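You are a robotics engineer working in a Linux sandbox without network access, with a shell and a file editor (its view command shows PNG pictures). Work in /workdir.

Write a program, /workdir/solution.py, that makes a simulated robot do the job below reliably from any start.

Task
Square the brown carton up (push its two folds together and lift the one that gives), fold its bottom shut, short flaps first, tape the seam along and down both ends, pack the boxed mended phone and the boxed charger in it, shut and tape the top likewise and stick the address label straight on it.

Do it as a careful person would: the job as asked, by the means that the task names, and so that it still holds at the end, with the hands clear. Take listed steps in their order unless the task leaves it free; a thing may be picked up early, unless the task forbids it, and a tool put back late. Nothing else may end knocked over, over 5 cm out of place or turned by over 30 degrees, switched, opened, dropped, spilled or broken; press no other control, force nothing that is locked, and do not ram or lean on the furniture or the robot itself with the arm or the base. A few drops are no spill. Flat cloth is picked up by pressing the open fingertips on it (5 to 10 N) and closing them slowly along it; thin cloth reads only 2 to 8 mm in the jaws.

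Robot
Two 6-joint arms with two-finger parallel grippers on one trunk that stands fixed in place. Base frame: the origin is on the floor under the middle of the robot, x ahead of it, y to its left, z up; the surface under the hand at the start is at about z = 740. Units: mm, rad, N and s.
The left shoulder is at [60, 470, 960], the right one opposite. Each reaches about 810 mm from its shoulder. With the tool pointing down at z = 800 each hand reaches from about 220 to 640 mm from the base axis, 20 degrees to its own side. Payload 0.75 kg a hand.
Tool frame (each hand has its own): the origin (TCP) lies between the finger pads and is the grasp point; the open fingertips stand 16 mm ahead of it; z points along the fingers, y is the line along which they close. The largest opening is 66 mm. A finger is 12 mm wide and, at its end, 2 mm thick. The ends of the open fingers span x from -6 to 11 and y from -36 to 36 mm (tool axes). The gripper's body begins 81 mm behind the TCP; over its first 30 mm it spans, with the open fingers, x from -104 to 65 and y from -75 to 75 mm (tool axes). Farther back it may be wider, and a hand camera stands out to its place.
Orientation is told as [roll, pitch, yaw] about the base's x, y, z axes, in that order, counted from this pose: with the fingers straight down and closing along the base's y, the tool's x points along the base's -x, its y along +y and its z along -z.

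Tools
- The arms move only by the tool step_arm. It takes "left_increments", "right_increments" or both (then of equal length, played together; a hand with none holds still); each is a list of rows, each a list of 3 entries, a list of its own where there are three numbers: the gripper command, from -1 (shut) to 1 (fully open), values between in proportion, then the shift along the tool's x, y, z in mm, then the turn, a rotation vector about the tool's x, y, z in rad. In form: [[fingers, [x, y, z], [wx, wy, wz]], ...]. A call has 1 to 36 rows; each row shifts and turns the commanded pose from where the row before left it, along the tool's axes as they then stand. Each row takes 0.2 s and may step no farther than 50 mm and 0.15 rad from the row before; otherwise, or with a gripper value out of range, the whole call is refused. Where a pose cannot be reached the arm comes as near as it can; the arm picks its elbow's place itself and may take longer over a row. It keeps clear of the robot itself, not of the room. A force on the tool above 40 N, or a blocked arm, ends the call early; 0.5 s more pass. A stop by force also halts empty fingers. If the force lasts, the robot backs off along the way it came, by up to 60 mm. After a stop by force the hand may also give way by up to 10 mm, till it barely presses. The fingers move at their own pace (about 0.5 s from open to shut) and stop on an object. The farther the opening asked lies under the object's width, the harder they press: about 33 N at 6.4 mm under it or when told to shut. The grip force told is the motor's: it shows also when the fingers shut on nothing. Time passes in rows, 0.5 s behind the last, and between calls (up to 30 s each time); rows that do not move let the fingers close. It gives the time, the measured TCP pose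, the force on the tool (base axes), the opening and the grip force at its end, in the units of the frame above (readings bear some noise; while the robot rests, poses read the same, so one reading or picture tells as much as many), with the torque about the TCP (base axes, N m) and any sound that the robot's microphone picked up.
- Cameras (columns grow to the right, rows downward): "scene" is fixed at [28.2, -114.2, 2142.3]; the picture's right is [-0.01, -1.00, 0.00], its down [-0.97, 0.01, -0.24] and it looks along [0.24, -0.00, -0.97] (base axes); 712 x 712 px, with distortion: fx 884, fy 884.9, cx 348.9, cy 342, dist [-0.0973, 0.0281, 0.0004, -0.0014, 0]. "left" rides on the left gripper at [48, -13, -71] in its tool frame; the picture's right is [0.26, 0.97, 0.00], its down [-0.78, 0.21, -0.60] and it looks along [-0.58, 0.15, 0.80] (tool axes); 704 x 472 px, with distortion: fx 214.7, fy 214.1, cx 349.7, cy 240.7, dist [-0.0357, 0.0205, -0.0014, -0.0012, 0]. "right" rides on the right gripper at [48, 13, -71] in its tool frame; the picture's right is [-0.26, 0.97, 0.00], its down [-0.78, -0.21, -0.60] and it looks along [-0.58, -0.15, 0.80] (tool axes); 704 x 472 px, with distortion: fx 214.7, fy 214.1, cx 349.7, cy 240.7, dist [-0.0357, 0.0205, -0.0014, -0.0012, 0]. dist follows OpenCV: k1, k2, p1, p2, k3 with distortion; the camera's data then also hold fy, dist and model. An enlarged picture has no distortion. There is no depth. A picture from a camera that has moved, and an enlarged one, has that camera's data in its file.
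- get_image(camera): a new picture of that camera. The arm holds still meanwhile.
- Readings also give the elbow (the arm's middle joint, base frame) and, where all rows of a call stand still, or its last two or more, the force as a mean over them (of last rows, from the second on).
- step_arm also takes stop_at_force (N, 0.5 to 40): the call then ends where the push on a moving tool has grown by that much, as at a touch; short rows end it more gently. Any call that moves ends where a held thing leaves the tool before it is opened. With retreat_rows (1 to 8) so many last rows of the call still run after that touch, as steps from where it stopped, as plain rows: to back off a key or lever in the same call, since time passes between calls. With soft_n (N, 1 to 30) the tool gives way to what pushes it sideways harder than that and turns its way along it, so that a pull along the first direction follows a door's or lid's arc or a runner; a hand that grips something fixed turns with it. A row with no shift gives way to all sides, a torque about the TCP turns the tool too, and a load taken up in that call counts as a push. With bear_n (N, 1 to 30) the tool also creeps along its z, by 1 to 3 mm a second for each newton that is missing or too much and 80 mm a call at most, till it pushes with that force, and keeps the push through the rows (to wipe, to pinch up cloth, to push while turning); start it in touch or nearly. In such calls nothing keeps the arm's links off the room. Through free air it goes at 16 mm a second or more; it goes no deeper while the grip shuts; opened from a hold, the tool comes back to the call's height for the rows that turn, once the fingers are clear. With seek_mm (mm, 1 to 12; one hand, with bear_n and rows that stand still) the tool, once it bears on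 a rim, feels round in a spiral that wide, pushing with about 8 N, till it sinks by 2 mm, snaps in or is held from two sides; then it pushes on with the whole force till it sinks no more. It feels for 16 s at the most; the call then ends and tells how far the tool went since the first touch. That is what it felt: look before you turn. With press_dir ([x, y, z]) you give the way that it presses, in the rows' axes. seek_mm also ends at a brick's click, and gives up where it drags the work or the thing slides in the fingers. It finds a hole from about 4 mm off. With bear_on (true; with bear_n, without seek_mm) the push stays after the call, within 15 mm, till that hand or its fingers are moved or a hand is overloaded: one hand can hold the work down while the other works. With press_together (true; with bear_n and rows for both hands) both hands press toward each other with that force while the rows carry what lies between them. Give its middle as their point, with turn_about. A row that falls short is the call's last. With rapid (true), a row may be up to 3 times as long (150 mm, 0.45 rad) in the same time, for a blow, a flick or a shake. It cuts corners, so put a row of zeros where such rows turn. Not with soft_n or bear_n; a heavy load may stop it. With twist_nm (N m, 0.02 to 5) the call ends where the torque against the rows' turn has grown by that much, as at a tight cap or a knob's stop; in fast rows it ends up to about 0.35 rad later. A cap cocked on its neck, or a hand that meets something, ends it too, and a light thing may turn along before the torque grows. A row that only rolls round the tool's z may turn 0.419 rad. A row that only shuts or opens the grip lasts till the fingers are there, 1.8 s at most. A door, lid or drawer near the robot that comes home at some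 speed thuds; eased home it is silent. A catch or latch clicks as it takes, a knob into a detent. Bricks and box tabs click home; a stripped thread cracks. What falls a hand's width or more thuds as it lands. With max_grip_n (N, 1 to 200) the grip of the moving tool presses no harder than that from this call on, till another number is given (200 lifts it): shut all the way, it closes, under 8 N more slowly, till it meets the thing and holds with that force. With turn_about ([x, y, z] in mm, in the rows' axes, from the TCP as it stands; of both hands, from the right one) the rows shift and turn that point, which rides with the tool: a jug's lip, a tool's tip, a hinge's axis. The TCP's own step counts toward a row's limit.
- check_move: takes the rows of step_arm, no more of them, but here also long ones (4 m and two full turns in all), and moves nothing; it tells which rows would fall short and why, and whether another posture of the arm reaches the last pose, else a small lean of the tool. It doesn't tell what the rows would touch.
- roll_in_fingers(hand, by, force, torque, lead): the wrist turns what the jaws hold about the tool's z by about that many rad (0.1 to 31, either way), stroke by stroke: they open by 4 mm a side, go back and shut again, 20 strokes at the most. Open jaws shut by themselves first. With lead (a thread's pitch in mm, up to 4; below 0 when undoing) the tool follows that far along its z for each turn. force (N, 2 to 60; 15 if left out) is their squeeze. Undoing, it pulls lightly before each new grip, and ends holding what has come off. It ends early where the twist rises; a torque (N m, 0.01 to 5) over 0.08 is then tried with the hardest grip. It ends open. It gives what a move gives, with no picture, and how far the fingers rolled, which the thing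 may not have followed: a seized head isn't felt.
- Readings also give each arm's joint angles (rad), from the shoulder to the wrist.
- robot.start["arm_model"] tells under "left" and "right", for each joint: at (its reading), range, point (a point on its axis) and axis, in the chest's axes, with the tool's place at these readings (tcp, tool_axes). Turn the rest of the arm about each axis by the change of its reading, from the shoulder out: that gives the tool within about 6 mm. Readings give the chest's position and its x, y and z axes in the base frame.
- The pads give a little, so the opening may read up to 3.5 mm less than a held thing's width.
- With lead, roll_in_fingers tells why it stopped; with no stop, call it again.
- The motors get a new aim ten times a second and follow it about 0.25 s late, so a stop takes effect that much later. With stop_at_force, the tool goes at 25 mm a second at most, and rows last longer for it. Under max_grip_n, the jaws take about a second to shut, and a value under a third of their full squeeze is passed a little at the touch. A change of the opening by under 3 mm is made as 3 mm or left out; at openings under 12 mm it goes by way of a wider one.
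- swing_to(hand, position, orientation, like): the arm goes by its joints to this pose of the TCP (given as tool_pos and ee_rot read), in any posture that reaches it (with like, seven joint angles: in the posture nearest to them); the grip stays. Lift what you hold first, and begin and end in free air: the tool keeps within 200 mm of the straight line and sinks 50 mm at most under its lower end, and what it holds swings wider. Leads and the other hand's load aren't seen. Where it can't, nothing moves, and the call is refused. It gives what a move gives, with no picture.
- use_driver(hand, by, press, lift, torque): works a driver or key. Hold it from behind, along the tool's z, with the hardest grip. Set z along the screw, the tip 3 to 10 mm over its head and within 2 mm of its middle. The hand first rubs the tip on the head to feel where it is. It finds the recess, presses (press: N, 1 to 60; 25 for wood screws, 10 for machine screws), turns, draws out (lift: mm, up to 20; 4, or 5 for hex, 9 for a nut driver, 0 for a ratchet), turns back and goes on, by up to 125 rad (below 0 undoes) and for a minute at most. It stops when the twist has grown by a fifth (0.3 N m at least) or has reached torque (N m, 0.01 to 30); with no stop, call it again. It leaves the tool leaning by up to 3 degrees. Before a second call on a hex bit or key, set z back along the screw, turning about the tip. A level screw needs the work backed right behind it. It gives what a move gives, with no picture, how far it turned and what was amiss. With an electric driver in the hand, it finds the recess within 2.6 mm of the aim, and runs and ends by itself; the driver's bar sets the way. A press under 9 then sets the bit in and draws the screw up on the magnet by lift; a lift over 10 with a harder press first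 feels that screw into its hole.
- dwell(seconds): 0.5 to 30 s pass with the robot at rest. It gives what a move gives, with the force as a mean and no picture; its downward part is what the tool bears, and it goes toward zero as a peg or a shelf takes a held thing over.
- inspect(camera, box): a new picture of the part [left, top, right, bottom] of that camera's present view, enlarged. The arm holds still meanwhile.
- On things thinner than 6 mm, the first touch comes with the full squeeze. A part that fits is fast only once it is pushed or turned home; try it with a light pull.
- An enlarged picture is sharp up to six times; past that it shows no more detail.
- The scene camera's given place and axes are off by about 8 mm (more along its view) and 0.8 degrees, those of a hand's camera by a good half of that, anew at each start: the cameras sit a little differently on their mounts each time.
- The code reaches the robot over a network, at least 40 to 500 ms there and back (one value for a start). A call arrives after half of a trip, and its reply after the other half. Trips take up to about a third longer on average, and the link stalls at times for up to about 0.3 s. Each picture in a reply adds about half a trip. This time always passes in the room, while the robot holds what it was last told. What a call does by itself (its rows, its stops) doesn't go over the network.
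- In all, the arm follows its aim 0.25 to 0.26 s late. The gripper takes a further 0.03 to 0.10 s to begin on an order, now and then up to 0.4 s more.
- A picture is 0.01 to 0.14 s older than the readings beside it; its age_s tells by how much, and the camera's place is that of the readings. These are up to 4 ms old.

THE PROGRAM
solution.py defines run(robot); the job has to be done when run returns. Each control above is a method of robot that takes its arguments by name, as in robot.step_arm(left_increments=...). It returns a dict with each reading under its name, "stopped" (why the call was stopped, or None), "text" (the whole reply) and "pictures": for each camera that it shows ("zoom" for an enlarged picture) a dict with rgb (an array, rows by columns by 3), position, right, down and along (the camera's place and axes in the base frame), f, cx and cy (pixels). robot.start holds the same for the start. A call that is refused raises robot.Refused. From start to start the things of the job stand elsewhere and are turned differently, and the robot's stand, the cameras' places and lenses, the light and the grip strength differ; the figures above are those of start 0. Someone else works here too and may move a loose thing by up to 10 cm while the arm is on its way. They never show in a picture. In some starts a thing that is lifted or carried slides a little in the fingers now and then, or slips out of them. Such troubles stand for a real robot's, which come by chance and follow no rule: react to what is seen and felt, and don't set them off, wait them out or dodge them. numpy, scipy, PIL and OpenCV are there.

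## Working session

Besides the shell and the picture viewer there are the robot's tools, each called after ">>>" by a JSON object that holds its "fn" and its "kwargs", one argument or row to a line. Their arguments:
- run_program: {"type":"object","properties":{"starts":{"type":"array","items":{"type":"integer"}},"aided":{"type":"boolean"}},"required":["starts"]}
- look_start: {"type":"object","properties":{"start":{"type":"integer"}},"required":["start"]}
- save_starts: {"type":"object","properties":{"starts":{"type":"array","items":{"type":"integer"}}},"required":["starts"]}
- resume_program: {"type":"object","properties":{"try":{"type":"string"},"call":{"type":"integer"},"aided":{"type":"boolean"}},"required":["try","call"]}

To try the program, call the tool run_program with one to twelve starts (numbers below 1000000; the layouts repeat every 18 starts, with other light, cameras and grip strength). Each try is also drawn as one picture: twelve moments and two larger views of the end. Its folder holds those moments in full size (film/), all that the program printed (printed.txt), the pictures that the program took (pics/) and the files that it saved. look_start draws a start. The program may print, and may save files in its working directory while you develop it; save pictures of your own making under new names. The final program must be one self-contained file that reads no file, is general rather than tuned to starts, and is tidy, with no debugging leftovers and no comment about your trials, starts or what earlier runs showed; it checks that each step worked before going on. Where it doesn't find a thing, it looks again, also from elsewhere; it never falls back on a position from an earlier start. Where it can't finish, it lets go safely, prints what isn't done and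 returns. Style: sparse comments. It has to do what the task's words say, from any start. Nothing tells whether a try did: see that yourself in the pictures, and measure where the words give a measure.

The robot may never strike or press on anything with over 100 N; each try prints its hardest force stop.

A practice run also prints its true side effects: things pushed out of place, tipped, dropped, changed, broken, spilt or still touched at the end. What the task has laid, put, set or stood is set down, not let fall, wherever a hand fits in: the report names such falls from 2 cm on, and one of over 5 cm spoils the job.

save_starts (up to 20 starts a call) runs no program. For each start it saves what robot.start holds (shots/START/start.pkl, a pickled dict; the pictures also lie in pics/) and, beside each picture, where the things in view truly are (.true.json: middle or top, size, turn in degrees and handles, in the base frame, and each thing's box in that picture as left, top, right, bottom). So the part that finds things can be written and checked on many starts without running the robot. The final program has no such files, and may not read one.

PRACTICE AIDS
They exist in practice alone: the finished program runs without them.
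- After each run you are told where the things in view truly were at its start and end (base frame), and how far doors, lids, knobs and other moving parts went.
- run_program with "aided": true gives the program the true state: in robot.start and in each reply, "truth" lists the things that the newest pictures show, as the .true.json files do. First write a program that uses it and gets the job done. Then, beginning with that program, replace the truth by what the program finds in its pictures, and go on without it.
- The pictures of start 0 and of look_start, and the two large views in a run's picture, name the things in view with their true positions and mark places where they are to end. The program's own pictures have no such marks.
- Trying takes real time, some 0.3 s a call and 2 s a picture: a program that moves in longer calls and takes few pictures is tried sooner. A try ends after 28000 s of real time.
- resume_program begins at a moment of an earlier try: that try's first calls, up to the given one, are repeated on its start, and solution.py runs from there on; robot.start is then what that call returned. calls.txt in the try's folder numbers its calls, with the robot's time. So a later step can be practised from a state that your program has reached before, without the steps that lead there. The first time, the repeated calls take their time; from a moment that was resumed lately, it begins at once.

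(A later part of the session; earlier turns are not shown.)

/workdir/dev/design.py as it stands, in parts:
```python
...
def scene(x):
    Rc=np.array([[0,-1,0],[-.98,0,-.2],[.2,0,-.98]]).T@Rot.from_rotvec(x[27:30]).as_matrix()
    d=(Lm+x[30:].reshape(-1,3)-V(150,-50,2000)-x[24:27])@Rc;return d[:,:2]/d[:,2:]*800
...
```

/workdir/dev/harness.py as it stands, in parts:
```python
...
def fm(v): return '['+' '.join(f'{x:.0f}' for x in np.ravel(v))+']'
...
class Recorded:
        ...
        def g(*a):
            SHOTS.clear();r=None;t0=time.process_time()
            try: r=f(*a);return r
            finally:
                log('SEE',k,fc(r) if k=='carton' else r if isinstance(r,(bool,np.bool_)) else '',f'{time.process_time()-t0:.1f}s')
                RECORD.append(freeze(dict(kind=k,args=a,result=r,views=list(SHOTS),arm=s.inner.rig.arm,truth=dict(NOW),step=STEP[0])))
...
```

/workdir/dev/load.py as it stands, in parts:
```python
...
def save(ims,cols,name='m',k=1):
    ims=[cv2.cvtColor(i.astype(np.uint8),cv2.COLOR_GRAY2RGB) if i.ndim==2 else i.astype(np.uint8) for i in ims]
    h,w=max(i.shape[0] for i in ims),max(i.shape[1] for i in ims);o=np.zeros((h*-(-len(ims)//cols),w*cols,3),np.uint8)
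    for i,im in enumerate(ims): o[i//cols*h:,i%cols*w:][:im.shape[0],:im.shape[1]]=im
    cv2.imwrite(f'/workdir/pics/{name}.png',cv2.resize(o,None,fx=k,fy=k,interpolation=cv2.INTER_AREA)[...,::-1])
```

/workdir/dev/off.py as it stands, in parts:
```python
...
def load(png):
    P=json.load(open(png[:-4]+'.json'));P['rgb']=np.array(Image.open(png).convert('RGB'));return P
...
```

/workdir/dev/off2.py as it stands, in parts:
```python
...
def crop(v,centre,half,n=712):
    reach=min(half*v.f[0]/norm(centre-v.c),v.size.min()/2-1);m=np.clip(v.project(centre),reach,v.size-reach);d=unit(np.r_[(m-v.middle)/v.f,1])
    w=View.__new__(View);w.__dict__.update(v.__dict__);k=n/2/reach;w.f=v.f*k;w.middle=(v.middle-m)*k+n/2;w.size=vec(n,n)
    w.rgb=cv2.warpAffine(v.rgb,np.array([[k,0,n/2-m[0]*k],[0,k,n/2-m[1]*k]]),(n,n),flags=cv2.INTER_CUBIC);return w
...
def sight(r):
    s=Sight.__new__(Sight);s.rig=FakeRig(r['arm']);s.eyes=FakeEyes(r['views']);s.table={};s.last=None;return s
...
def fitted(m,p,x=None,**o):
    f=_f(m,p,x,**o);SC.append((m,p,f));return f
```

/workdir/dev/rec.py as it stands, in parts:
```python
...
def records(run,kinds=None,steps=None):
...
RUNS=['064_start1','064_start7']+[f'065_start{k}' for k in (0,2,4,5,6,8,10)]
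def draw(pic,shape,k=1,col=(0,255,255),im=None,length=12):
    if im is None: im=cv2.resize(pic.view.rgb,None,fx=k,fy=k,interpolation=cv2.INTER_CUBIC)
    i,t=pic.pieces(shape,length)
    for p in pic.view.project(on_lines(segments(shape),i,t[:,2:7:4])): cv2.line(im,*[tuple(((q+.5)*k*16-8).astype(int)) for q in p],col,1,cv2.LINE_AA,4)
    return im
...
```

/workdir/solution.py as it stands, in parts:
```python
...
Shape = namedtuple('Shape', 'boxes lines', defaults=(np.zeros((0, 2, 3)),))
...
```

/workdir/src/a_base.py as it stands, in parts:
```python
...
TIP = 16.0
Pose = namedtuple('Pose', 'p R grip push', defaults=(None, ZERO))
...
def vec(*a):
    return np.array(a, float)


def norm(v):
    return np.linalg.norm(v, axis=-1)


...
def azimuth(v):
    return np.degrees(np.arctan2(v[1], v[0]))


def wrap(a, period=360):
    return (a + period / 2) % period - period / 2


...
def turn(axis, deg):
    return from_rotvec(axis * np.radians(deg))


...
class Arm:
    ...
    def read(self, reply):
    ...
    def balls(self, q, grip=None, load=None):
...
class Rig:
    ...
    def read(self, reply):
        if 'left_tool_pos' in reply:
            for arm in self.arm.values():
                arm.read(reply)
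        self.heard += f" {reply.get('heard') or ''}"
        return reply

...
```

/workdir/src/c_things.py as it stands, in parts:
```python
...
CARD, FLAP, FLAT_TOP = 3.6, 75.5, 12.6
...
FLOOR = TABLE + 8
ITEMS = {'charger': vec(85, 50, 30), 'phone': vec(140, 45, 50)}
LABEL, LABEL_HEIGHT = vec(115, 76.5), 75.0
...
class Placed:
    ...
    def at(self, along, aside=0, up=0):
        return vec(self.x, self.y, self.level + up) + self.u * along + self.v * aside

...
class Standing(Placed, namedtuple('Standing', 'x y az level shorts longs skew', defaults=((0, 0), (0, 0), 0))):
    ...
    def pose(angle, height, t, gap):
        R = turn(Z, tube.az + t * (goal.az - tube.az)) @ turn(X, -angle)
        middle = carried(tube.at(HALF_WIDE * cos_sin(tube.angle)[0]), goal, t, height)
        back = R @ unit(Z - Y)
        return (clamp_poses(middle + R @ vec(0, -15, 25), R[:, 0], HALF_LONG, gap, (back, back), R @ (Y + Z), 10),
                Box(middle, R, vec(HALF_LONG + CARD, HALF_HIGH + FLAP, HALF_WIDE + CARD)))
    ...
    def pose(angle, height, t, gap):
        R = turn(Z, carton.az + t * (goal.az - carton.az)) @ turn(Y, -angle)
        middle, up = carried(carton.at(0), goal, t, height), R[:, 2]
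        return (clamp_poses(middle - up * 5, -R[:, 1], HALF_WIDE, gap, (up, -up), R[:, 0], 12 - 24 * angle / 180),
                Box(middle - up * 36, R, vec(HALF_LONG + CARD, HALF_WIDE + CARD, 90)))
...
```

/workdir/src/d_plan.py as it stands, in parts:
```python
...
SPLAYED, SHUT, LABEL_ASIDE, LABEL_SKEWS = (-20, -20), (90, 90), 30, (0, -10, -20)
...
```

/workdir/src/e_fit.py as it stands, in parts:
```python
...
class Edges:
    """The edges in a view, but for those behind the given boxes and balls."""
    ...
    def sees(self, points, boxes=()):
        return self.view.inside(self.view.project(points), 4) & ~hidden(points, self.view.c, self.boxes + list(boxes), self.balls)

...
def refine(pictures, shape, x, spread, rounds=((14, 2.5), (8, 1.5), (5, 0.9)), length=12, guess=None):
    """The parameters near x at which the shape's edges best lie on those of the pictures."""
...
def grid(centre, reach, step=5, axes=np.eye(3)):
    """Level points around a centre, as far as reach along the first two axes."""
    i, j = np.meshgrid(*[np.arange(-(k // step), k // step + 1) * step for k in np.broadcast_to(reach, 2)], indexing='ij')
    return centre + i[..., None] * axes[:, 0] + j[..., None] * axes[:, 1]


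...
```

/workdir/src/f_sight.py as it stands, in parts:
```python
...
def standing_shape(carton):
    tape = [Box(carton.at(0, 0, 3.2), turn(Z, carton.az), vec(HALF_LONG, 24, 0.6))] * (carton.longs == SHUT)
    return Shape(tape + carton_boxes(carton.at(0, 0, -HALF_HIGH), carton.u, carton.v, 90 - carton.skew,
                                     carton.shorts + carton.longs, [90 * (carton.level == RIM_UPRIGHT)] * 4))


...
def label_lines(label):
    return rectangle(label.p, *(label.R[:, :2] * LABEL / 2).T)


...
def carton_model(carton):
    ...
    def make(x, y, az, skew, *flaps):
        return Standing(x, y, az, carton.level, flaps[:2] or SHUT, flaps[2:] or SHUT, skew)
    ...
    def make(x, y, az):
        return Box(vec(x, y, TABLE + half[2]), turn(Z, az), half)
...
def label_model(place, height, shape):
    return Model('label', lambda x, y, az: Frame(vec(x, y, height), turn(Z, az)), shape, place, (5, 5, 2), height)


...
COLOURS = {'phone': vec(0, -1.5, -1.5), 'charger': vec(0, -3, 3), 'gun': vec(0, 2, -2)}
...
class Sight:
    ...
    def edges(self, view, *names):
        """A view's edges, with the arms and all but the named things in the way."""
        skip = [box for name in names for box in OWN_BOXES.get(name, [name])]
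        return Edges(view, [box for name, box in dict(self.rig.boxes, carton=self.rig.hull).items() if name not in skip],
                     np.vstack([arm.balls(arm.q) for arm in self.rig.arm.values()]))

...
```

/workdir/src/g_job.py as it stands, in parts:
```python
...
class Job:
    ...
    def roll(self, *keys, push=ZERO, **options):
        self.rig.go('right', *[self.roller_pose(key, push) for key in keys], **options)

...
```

View /workdir/pics/m.png

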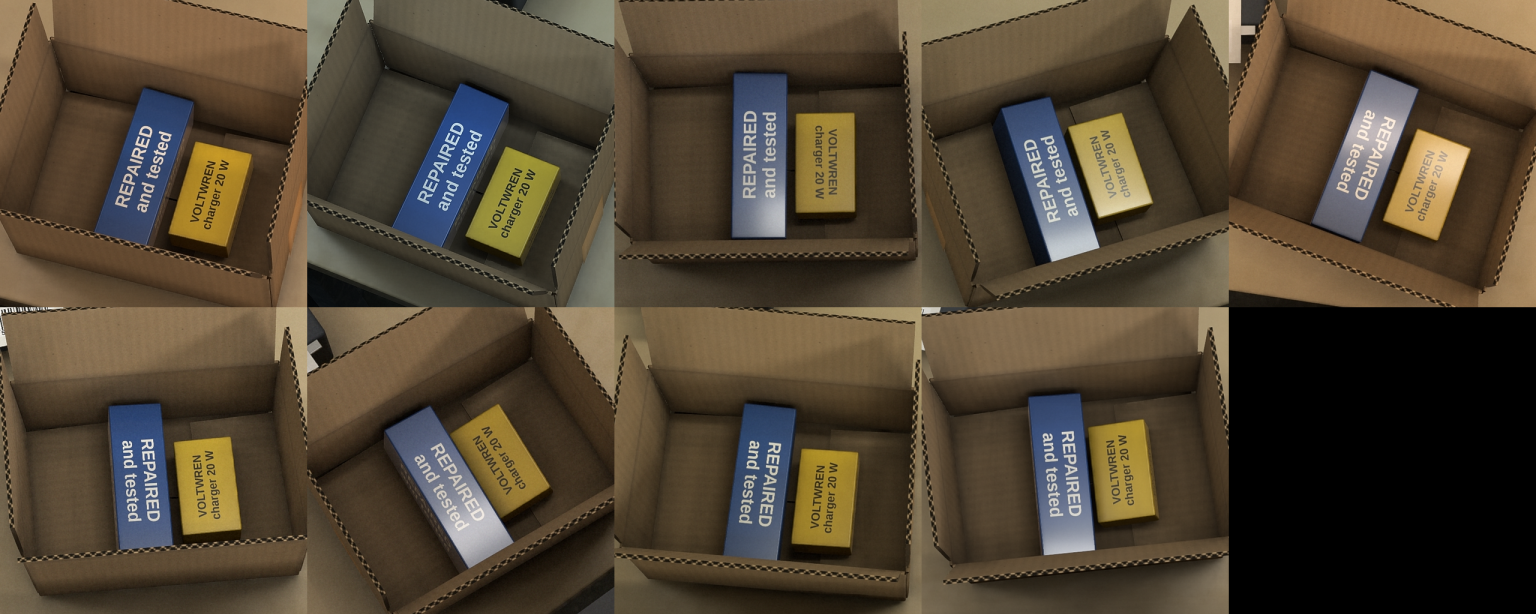

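```bash
cd /workdir/dev && cat > t7.py <<'E'
exec(open('off2.py').read())
ims=[]
for run in RUNS:
    R=records(run,['inside'])
    for r in R:
        name,c=r['args'];s=sight(r)
        p=Edges(r['views'][0],standing_shape(c).boxes,np.vstack([a.balls(a.q) for a in r['arm'].values()]))
        o=[]
        for n in ITEMS:
            pts=grid(vec(c.x,c.y,FLOOR+ITEMS[n][2]),(105,70),5,turn(Z,c.az));t=p.at(pts[p.sees(pts)]);col=(t-np.median(t,0))@COLOURS[n]
            o.append(f'{n} area '+' '.join(f'{(col>k).sum()*25/ITEMS[n][:2].prod():.2f}' for k in(.3,.5,.7)))
        print(run,name,o)
for run in RUNS:
    for r in records(run,['taped']): ims.append(crop(r['views'][0],r['args'][0].at(0),150,400).rgb)
save(ims,6,k=.64)
E
python3 t7.py
```

```text
064_start1 charger ['charger area 1.21 1.19 1.12', 'phone area 0.00 0.00 0.00']
064_start1 phone ['charger area 1.96 1.65 1.30', 'phone area 0.98 0.98 0.96']
064_start7 charger ['charger area 1.17 1.15 1.12', 'phone area 0.02 0.00 0.00']
064_start7 phone ['charger area 1.76 1.29 1.11', 'phone area 1.02 1.00 0.98']
065_start0 charger ['charger area 1.21 1.15 1.10', 'phone area 0.00 0.00 0.00']
065_start0 phone ['charger area 1.21 1.16 1.10', 'phone area 1.06 1.01 0.97']
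065_start2 charger ['charger area 1.18 0.97 0.82', 'phone area 0.08 0.02 0.00']
065_start2 phone ['charger area 1.09 0.85 0.67', 'phone area 1.32 1.24 1.19']
065_start4 charger ['charger area 1.08 0.82 0.64', 'phone area 0.17 0.09 0.01']
065_start4 phone ['charger area 1.05 0.82 0.62', 'phone area 1.18 1.07 1.03']
065_start5 charger ['charger area 1.08 1.07 1.05', 'phone area 0.00 0.00 0.00']
065_start5 phone ['charger area 1.39 1.12 1.06', 'phone area 1.00 0.94 0.93']
065_start6 charger ['charger area 1.08 1.05 1.02', 'phone area 0.00 0.00 0.00']
065_start6 phone ['charger area 1.09 1.04 0.99', 'phone area 1.10 0.99 0.96']
065_start8 charger ['charger area 1.18 1.15 1.12', 'phone area 0.01 0.00 0.00']
065_start8 phone ['charger area 1.45 1.16 1.11', 'phone area 1.07 1.04 1.04']
065_start10 charger ['charger area 1.16 1.15 1.14', 'phone area 0.00 0.00 0.00']
065_start10 phone ['charger area 1.16 1.15 1.14', 'phone area 0.99 0.96 0.96']
```

View /workdir/pics/m.png

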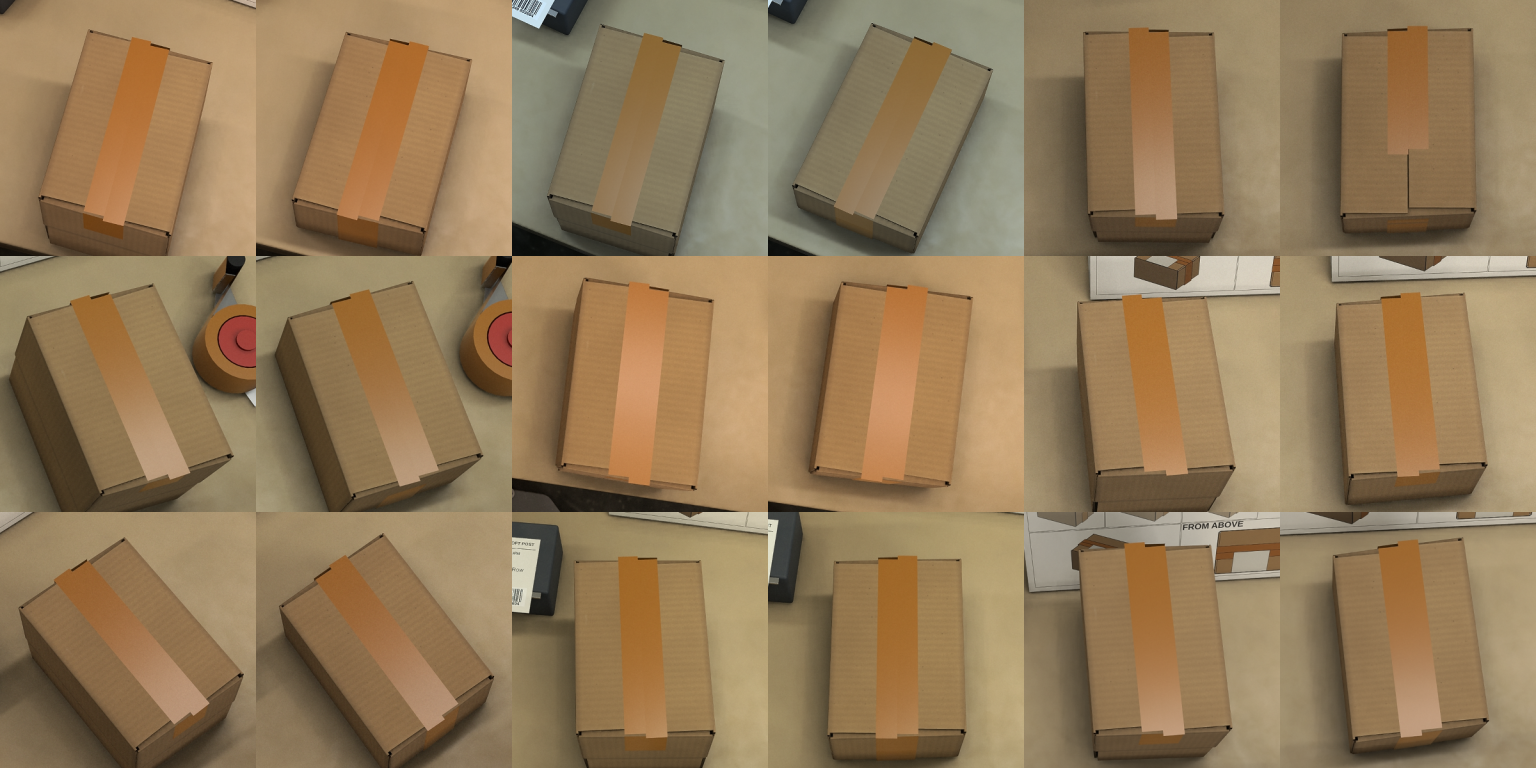

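```bash
cd /workdir/dev && cat > t8.py <<'E'
exec(open('off2.py').read())
for run in RUNS:
    for r in records(run,['taped']):
        c=r['args'][0]._replace(longs=SHUT,shorts=SHUT);p=Edges(r['views'][0]);m=carton_model(c);c=m.make(*fitted(m,[p]).x)
        tone=p.at(grid(c.at(0,0,CARD),(100,45),5,turn(Z,c.az)))
        d=np.median(tone[:,6:13],1)-np.median(tone[:,[0,1,2,-3,-2,-1]],1)
        e=norm(d)[::4]
        print(run,fm(e*100))
ims=[]
for run in RUNS:
    for r in records(run,['held_label','labelled']):
        a=r['args'][0];ims.append(crop(r['views'][0],a.p+X*40 if r['kind']=='held_label' else a.at(0),130,400).rgb)
save(ims,6,k=.64)
E
python3 t8.py
```

```text
064_start1 [18 20 24 29 36 39 45 49 55 58 61]
064_start1 [19 24 28 34 39 45 49 53 56 58 61]
064_start7 [20 19 21 23 28 32 38 43 48 53 57]
064_start7 [17 18 20 24 28 34 37 43 47 51 56]
065_start0 [35 30 27 20 15 20 25 31 40 45 49]
065_start0 [1 2 1 10 18 22 28 35 41 45 50]
065_start2 [35 30 27 20 17 22 30 38 45 49 56]
065_start2 [30 26 18 15 20 29 35 43 48 53 58]
065_start4 [22 19 17 19 23 25 21 19 17 23 31]
065_start4 [18 18 19 22 23 19 17 17 22 30 39]
065_start5 [18 23 32 38 45 47 54 57 61 61 64]
065_start5 [20 28 34 41 46 50 55 59 58 61 64]
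065_start6 [37 32 29 20 17 20 24 31 38 43 50]
065_start6 [34 30 24 17 16 21 26 33 36 42 47]
065_start8 [18 23 31 40 46 51 57 59 63 64 66]
065_start8 [18 24 33 39 46 52 56 57 60 63 65]
065_start10 [26 18 18 24 32 39 44 50 54 58 60]
065_start10 [31 27 20 16 19 26 33 40 46 50 56]
```

View /workdir/pics/m.png

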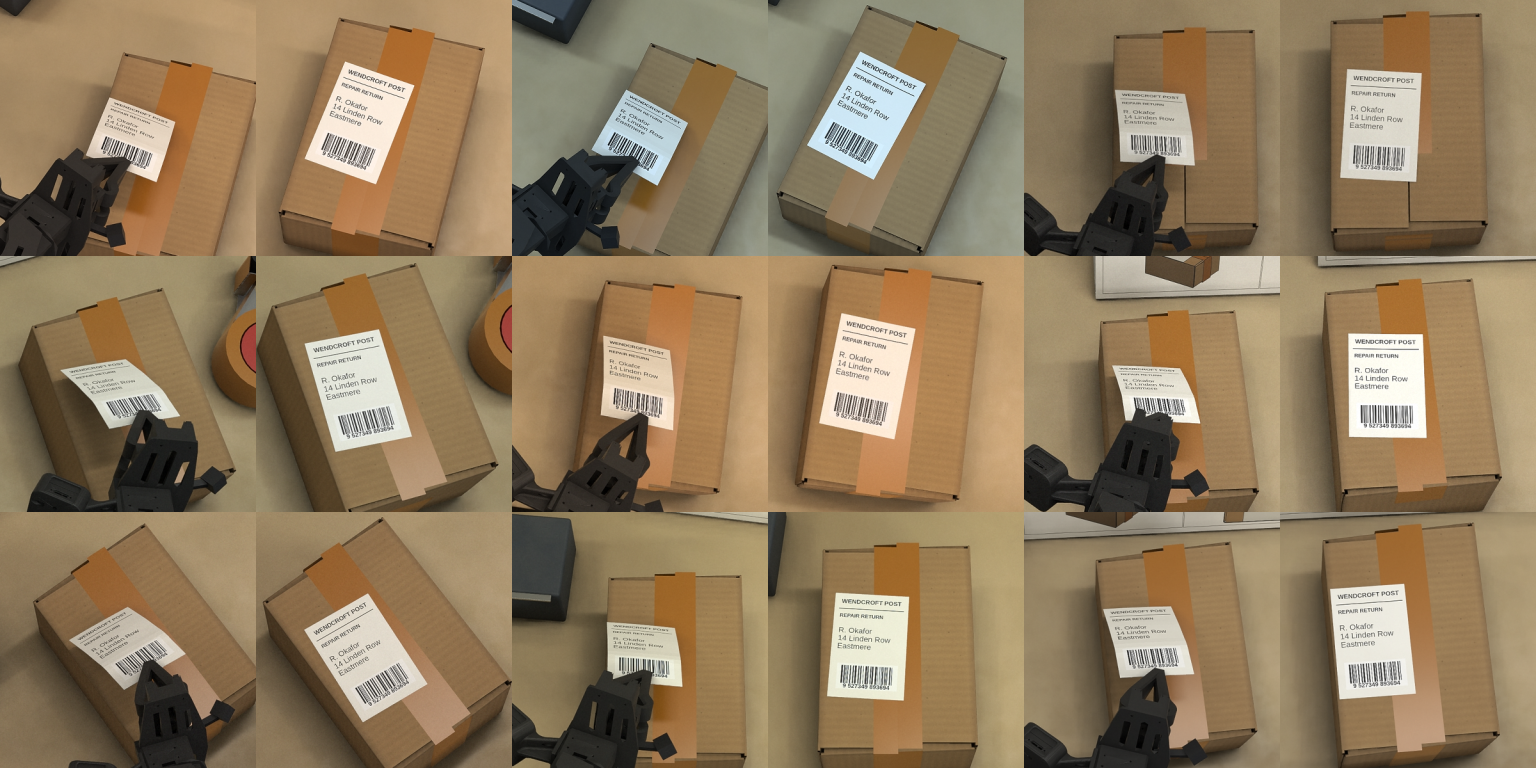

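```bash
cd /workdir/dev && cat > t9.py <<'E'
exec(open('off2.py').read())
r=records('065_start8',['survey'])[0]
v=r['views'][1];print(v.rgb.shape)
save([r['views'][0].rgb,v.rgb],2,k=1)
E
python3 t9.py; grep -n -i "label" ../start0/pics/*.json | head; python3 -c "
import json,glob
for f in glob.glob('/workdir/shots/0/pics/*scene.true.json'):
    j=json.load(open(f))
    for t in (j if isinstance(j,list) else j.get('things',j)): print(str(t)[:260])
"
```

```text
(712, 712, 3)
{'name': 'brown carton', 'centre': [395.0, -110.0, 742.0], 'size': [220.0, 101.0, 4.0], 'yaw': -108.0, 'tilt': 0, 'foot_top_z': [740.0, 743.0]}
{'name': 'boxed mended phone', 'centre': [271.0, 123.0, 765.0], 'size': [140.0, 45.0, 50.0], 'yaw': -80.0, 'tilt': 0, 'foot_top_z': [740.0, 790.0], 'box': [154, 380, 250, 430]}
{'name': 'brown carton inside', 'top': [352.0, -96.0, 818.0], 'size': [208.0, 138.0], 'yaw': -108.0}
{'name': 'boxed charger', 'centre': [446.0, 204.0, 755.0], 'size': [85.0, 50.0, 30.0], 'yaw': -162.0, 'tilt': 0, 'foot_top_z': [740.0, 770.0], 'box': [155, 272, 181, 322]}
{'name': 'address label', 'centre': [582.0, 137.0, 815.0], 'size': [76.0, 114.0, 0.0], 'yaw': -88.0, 'tilt': 0, 'foot_top_z': [814.0, 816.0], 'box': [170, 176, 218, 245]}
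{'name': 'brown carton front bottom flap', 'centre': [310.0, -82.0, 742.0], 'handles': [[293.0, -39.0, 742.0]], 'moves': 'turns', 'axis': [0.31, 0.95, 0.0], 'pivot': [347.0, -94.0, 742.0], 'now': 0.0, 'shut_open': [90.0, 0.0], 'box': [262, 365, 389, 423]}
{'name': 'brown carton left bottom flap', 'centre': [325.0, -50.0, 748.0], 'handles': [[289.0, -64.0, 749.0]], 'moves': 'turns', 'axis': [-0.31, -0.95, 0.03], 'pivot': [361.0, -62.0, 748.0], 'now': 0.0, 'shut_open': [90.0, 0.0], 'box': [263, 338, 362, 406]}
{'name': 'brown carton back bottom flap', 'centre': [264.0, -225.0, 751.0], 'handles': [[224.0, -250.0, 751.0]], 'moves': 'turns', 'axis': [-0.31, -0.95, 0.0], 'pivot': [300.0, -237.0, 751.0], 'now': 0.0, 'shut_open': [90.0, 0.0], 'box': [351, 365, 493, 450]}
{'name': 'brown carton left wall', 'centre': [406.0, -77.0, 748.0], 'moves': 'turns', 'axis': [-0.95, 0.31, 0.0], 'pivot': [382.0, -148.0, 749.0], 'now': 2.0, 'shut_open': [90.0, 0.0], 'box': [275, 284, 372, 363]}
{'name': 'brown carton back wall', 'centre': [348.0, -253.0, 751.0], 'moves': 'turns', 'axis': [-0.95, 0.31, 0.0], 'pivot': [314.0, -357.0, 749.0], 'now': 178.0, 'shut_open': [90.0, 0.0], 'box': [362, 334, 511, 406]}
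{'name': 'brown carton left top flap', 'centre': [486.0, -103.0, 748.0], 'handles': [[515.0, -112.0, 748.0]], 'moves': 'turns', 'axis': [0.31, 0.95, -0.03], 'pivot': [450.0, -91.0, 748.0], 'now': 0.0, 'shut_open': [90.0, 0.0], 'box': [295, 244, 359, 297]}
{'name': 'brown carton front top flap', 'centre': [479.0, -138.0, 742.0], 'handles': [[507.0, -147.0, 742.0]], 'moves': 'turns', 'axis': [-0.31, -0.95, 0.0], 'pivot': [443.0, -126.0, 742.0], 'now': 0.0, 'shut_open': [90.0, 0.0], 'box': [310, 242, 395, 269]}
{'name': 'brown carton back top flap', 'centre': [433.0, -280.0, 751.0], 'handles': [[461.0, -290.0, 751.0]], 'moves': 'turns', 'axis': [0.31, 0.95, 0.0], 'pivot': [396.0, -268.0, 751.0], 'now': 0.0, 'shut_open': [90.0, 0.0], 'box': [394, 265, 520, 345]}
{'name': 'label feeder', 'centre': [608.0, 138.0, 777.0], 'size': [120.0, 118.0, 75.0], 'yaw': -88.0, 'tilt': 0, 'foot_top_z': [740.0, 815.0], 'box': [157, 160, 236, 242]}
{'name': 'grey caddy', 'centre': [391.0, 440.0, 764.0], 'size': [220.0, 268.0, 48.0], 'yaw': -90.0, 'tilt': 0, 'foot_top_z': [740.0, 788.0], 'box': [-31, 256, 87, 420]}
{'name': 'red tape gun', 'centre': [394.0, -471.0, 769.0], 'size': [307.0, 125.0, 58.0], 'yaw': 10.0, 'tilt': 0, 'foot_top_z': [740.0, 798.0], 'handles': [[305.0, -504.0, 769.0]], 'box': [524, 224, 613, 414]}
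```

View /workdir/pics/m.png

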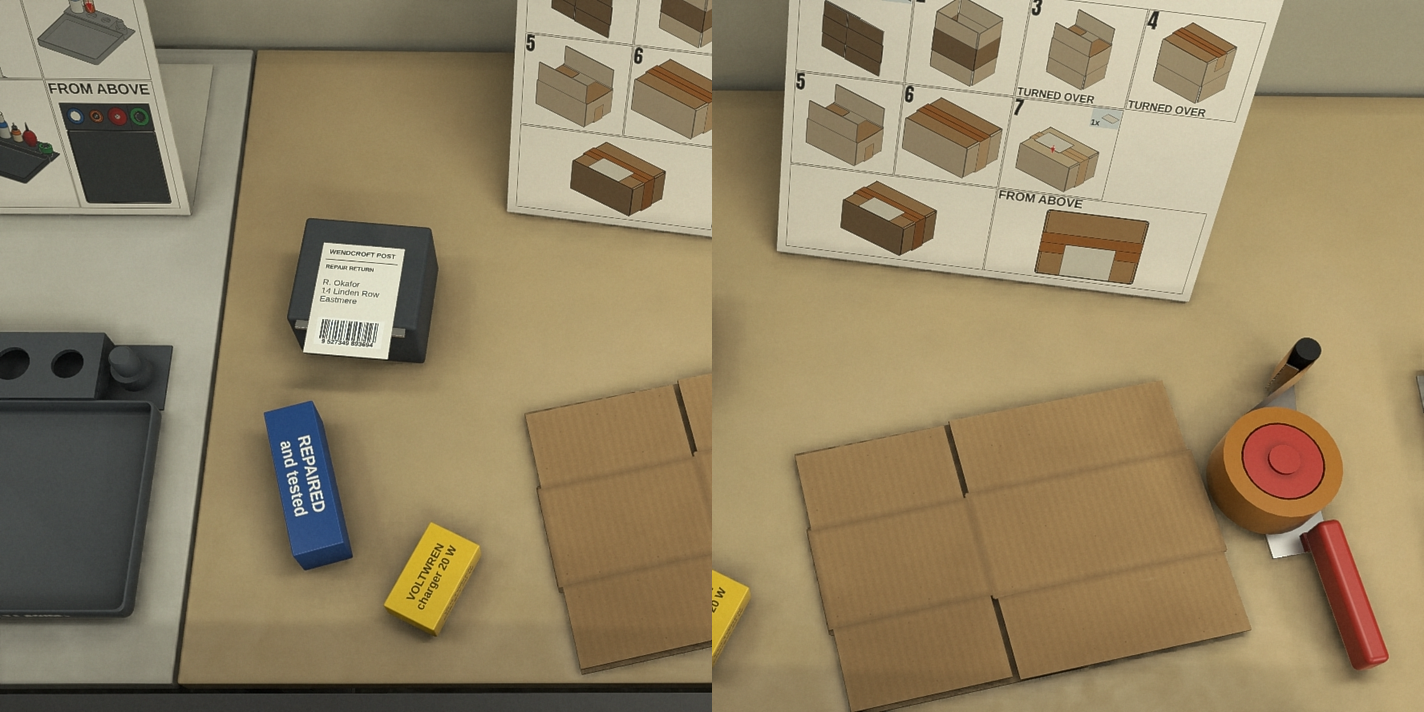

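```bash
cd /workdir/dev && cat > t9.py <<'E'
exec(open('off2.py').read())
def hanging_lines(pose,skew,along,aside,twist,droop,roll=0):
    n=pose.R[:,1]*np.sign(pose.R[2,1]);d=turn(n,twist-skew)@pose.R[:,2];side=turn(d,roll)@np.cross(n,d)
    spine=[pose.p+pose.R[:,2]*TIP+d*(along-15)+side*aside]
    for bend in (0,.45,.75,.92,1): spine.append(spine[-1]+turn(side,droop*bend)@d*LABEL[0]/5)
    o=np.vstack([spine+side*LABEL[1]/2,(spine-side*LABEL[1]/2)[::-1]])
    return np.stack([o,np.roll(o,1,0)],1)
ims=[]
for run in RUNS:
    a,b=records(run,['held_label','labelled']);arm=a['arm']['left'];pose=Pose(arm.p,arm.R);c=b['args'][0]
    s=sight(a);p=s.edges(crop(a['views'][0],pose.p+X*30,150));p.balls=[]
    sh=lambda *x:Shape([],hanging_lines(pose,-20,*x))
    f=max([refine([p],sh,(0,y,0,35,0),(5,5,4,10,2)) for y in(0,-8,8)],key=lambda f:f.score)
    ims.append(draw(p,sh(*f.x))[150:-150,150:-150])
    pb=Edges(b['views'][0]);m=carton_model(c._replace(longs=SHUT));cc=m.make(*fitted(m,[pb]).x)
    m=label_model((*cc.at(0,30)[:2],cc.az),cc.level+CARD,lambda l:Shape([],label_lines(l)));g=fitted(m,[pb]);d=vec(*g.x[:2],0)-cc.at(0)
    t=b['truth']['address label'];e=vec(*t['centre'])-c.at(0)
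    print(run,f.x.round(1),round(f.score,2),'hand az',round(azimuth(pose.R[:,2])+20-c.az,1),'final',fm([d@cc.u,d@cc.v]),round(g.x[2]-cc.az,1),round(g.score,2),'truth',fm([e@c.u,e@c.v]),wrap(t['yaw']+90-c.az,180),'skew',round(cc.skew,1),'gauge',fm(cc.at(0)-c.at(0)),round(cc.az-c.az,1))
save(ims,5,k=.7)
E
python3 t9.py
```

```text
064_start1 [-1.1  0.2 -1.1 24.2  0. ] 0.71 hand az -0.9 final [-1 25] -5.2 0.83 truth [-1 25] -5.0 skew -2.3 gauge [0 -0 0] -0.1
064_start7 [-0.3  3.5 -0.5 20.4  0.3] 0.62 hand az -0.4 final [-2 29] -4.0 0.8 truth [-1 29] -4.0 skew -1.8 gauge [3 4 0] 0.3
065_start0 [ 5.   0.8 -0.5 25.3 -1.5] 0.71 hand az 0.5 final [-5 27] -3.7 0.84 truth [-5 27] -3.0 skew -2.6 gauge [8 0 0] 0.6
065_start2 [  0.9 -14.2  -0.1  34.3   0.8] 0.33 hand az -0.7 final [0 27] -4.0 0.81 truth [1 26] -4.0 skew -2.6 gauge [1 2 0] -0.1
065_start4 [ 4.2  2.9 -1.  23.2 -1.1] 0.6 hand az -1.0 final [-0 27] -3.3 0.73 truth [1 27] -4.0 skew -2.4 gauge [4 3 0] -0.1
065_start5 [ 2.6 -1.7 -4.6 32.4 -3.2] 0.5 hand az -0.2 final [-4 24] -4.2 0.82 truth [-3 23] -4.0 skew -2.9 gauge [3 -2 0] -0.2
065_start6 [-3.  -0.3 -3.1 24.7 -2.3] 0.61 hand az 0.2 final [-2 27] -3.8 0.78 truth [-1 27] -4.0 skew -2.7 gauge [-2 -0 0] -0.5
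065_start8 [ 3.7 -0.4 -0.7 28.5 -1.1] 0.59 hand az 0.3 final [-1 28] -3.3 0.61 truth [-2 28] -3.0 skew -2.0 gauge [-5 -0 0] 0.2
065_start10 [ 4.7  1.  -1.7 25.4 -3. ] 0.69 hand az 1.3 final [-3 30] -0.1 0.46 truth [-2 38] 0.0 skew -2.7 gauge [5 -1 0] -0.5
```

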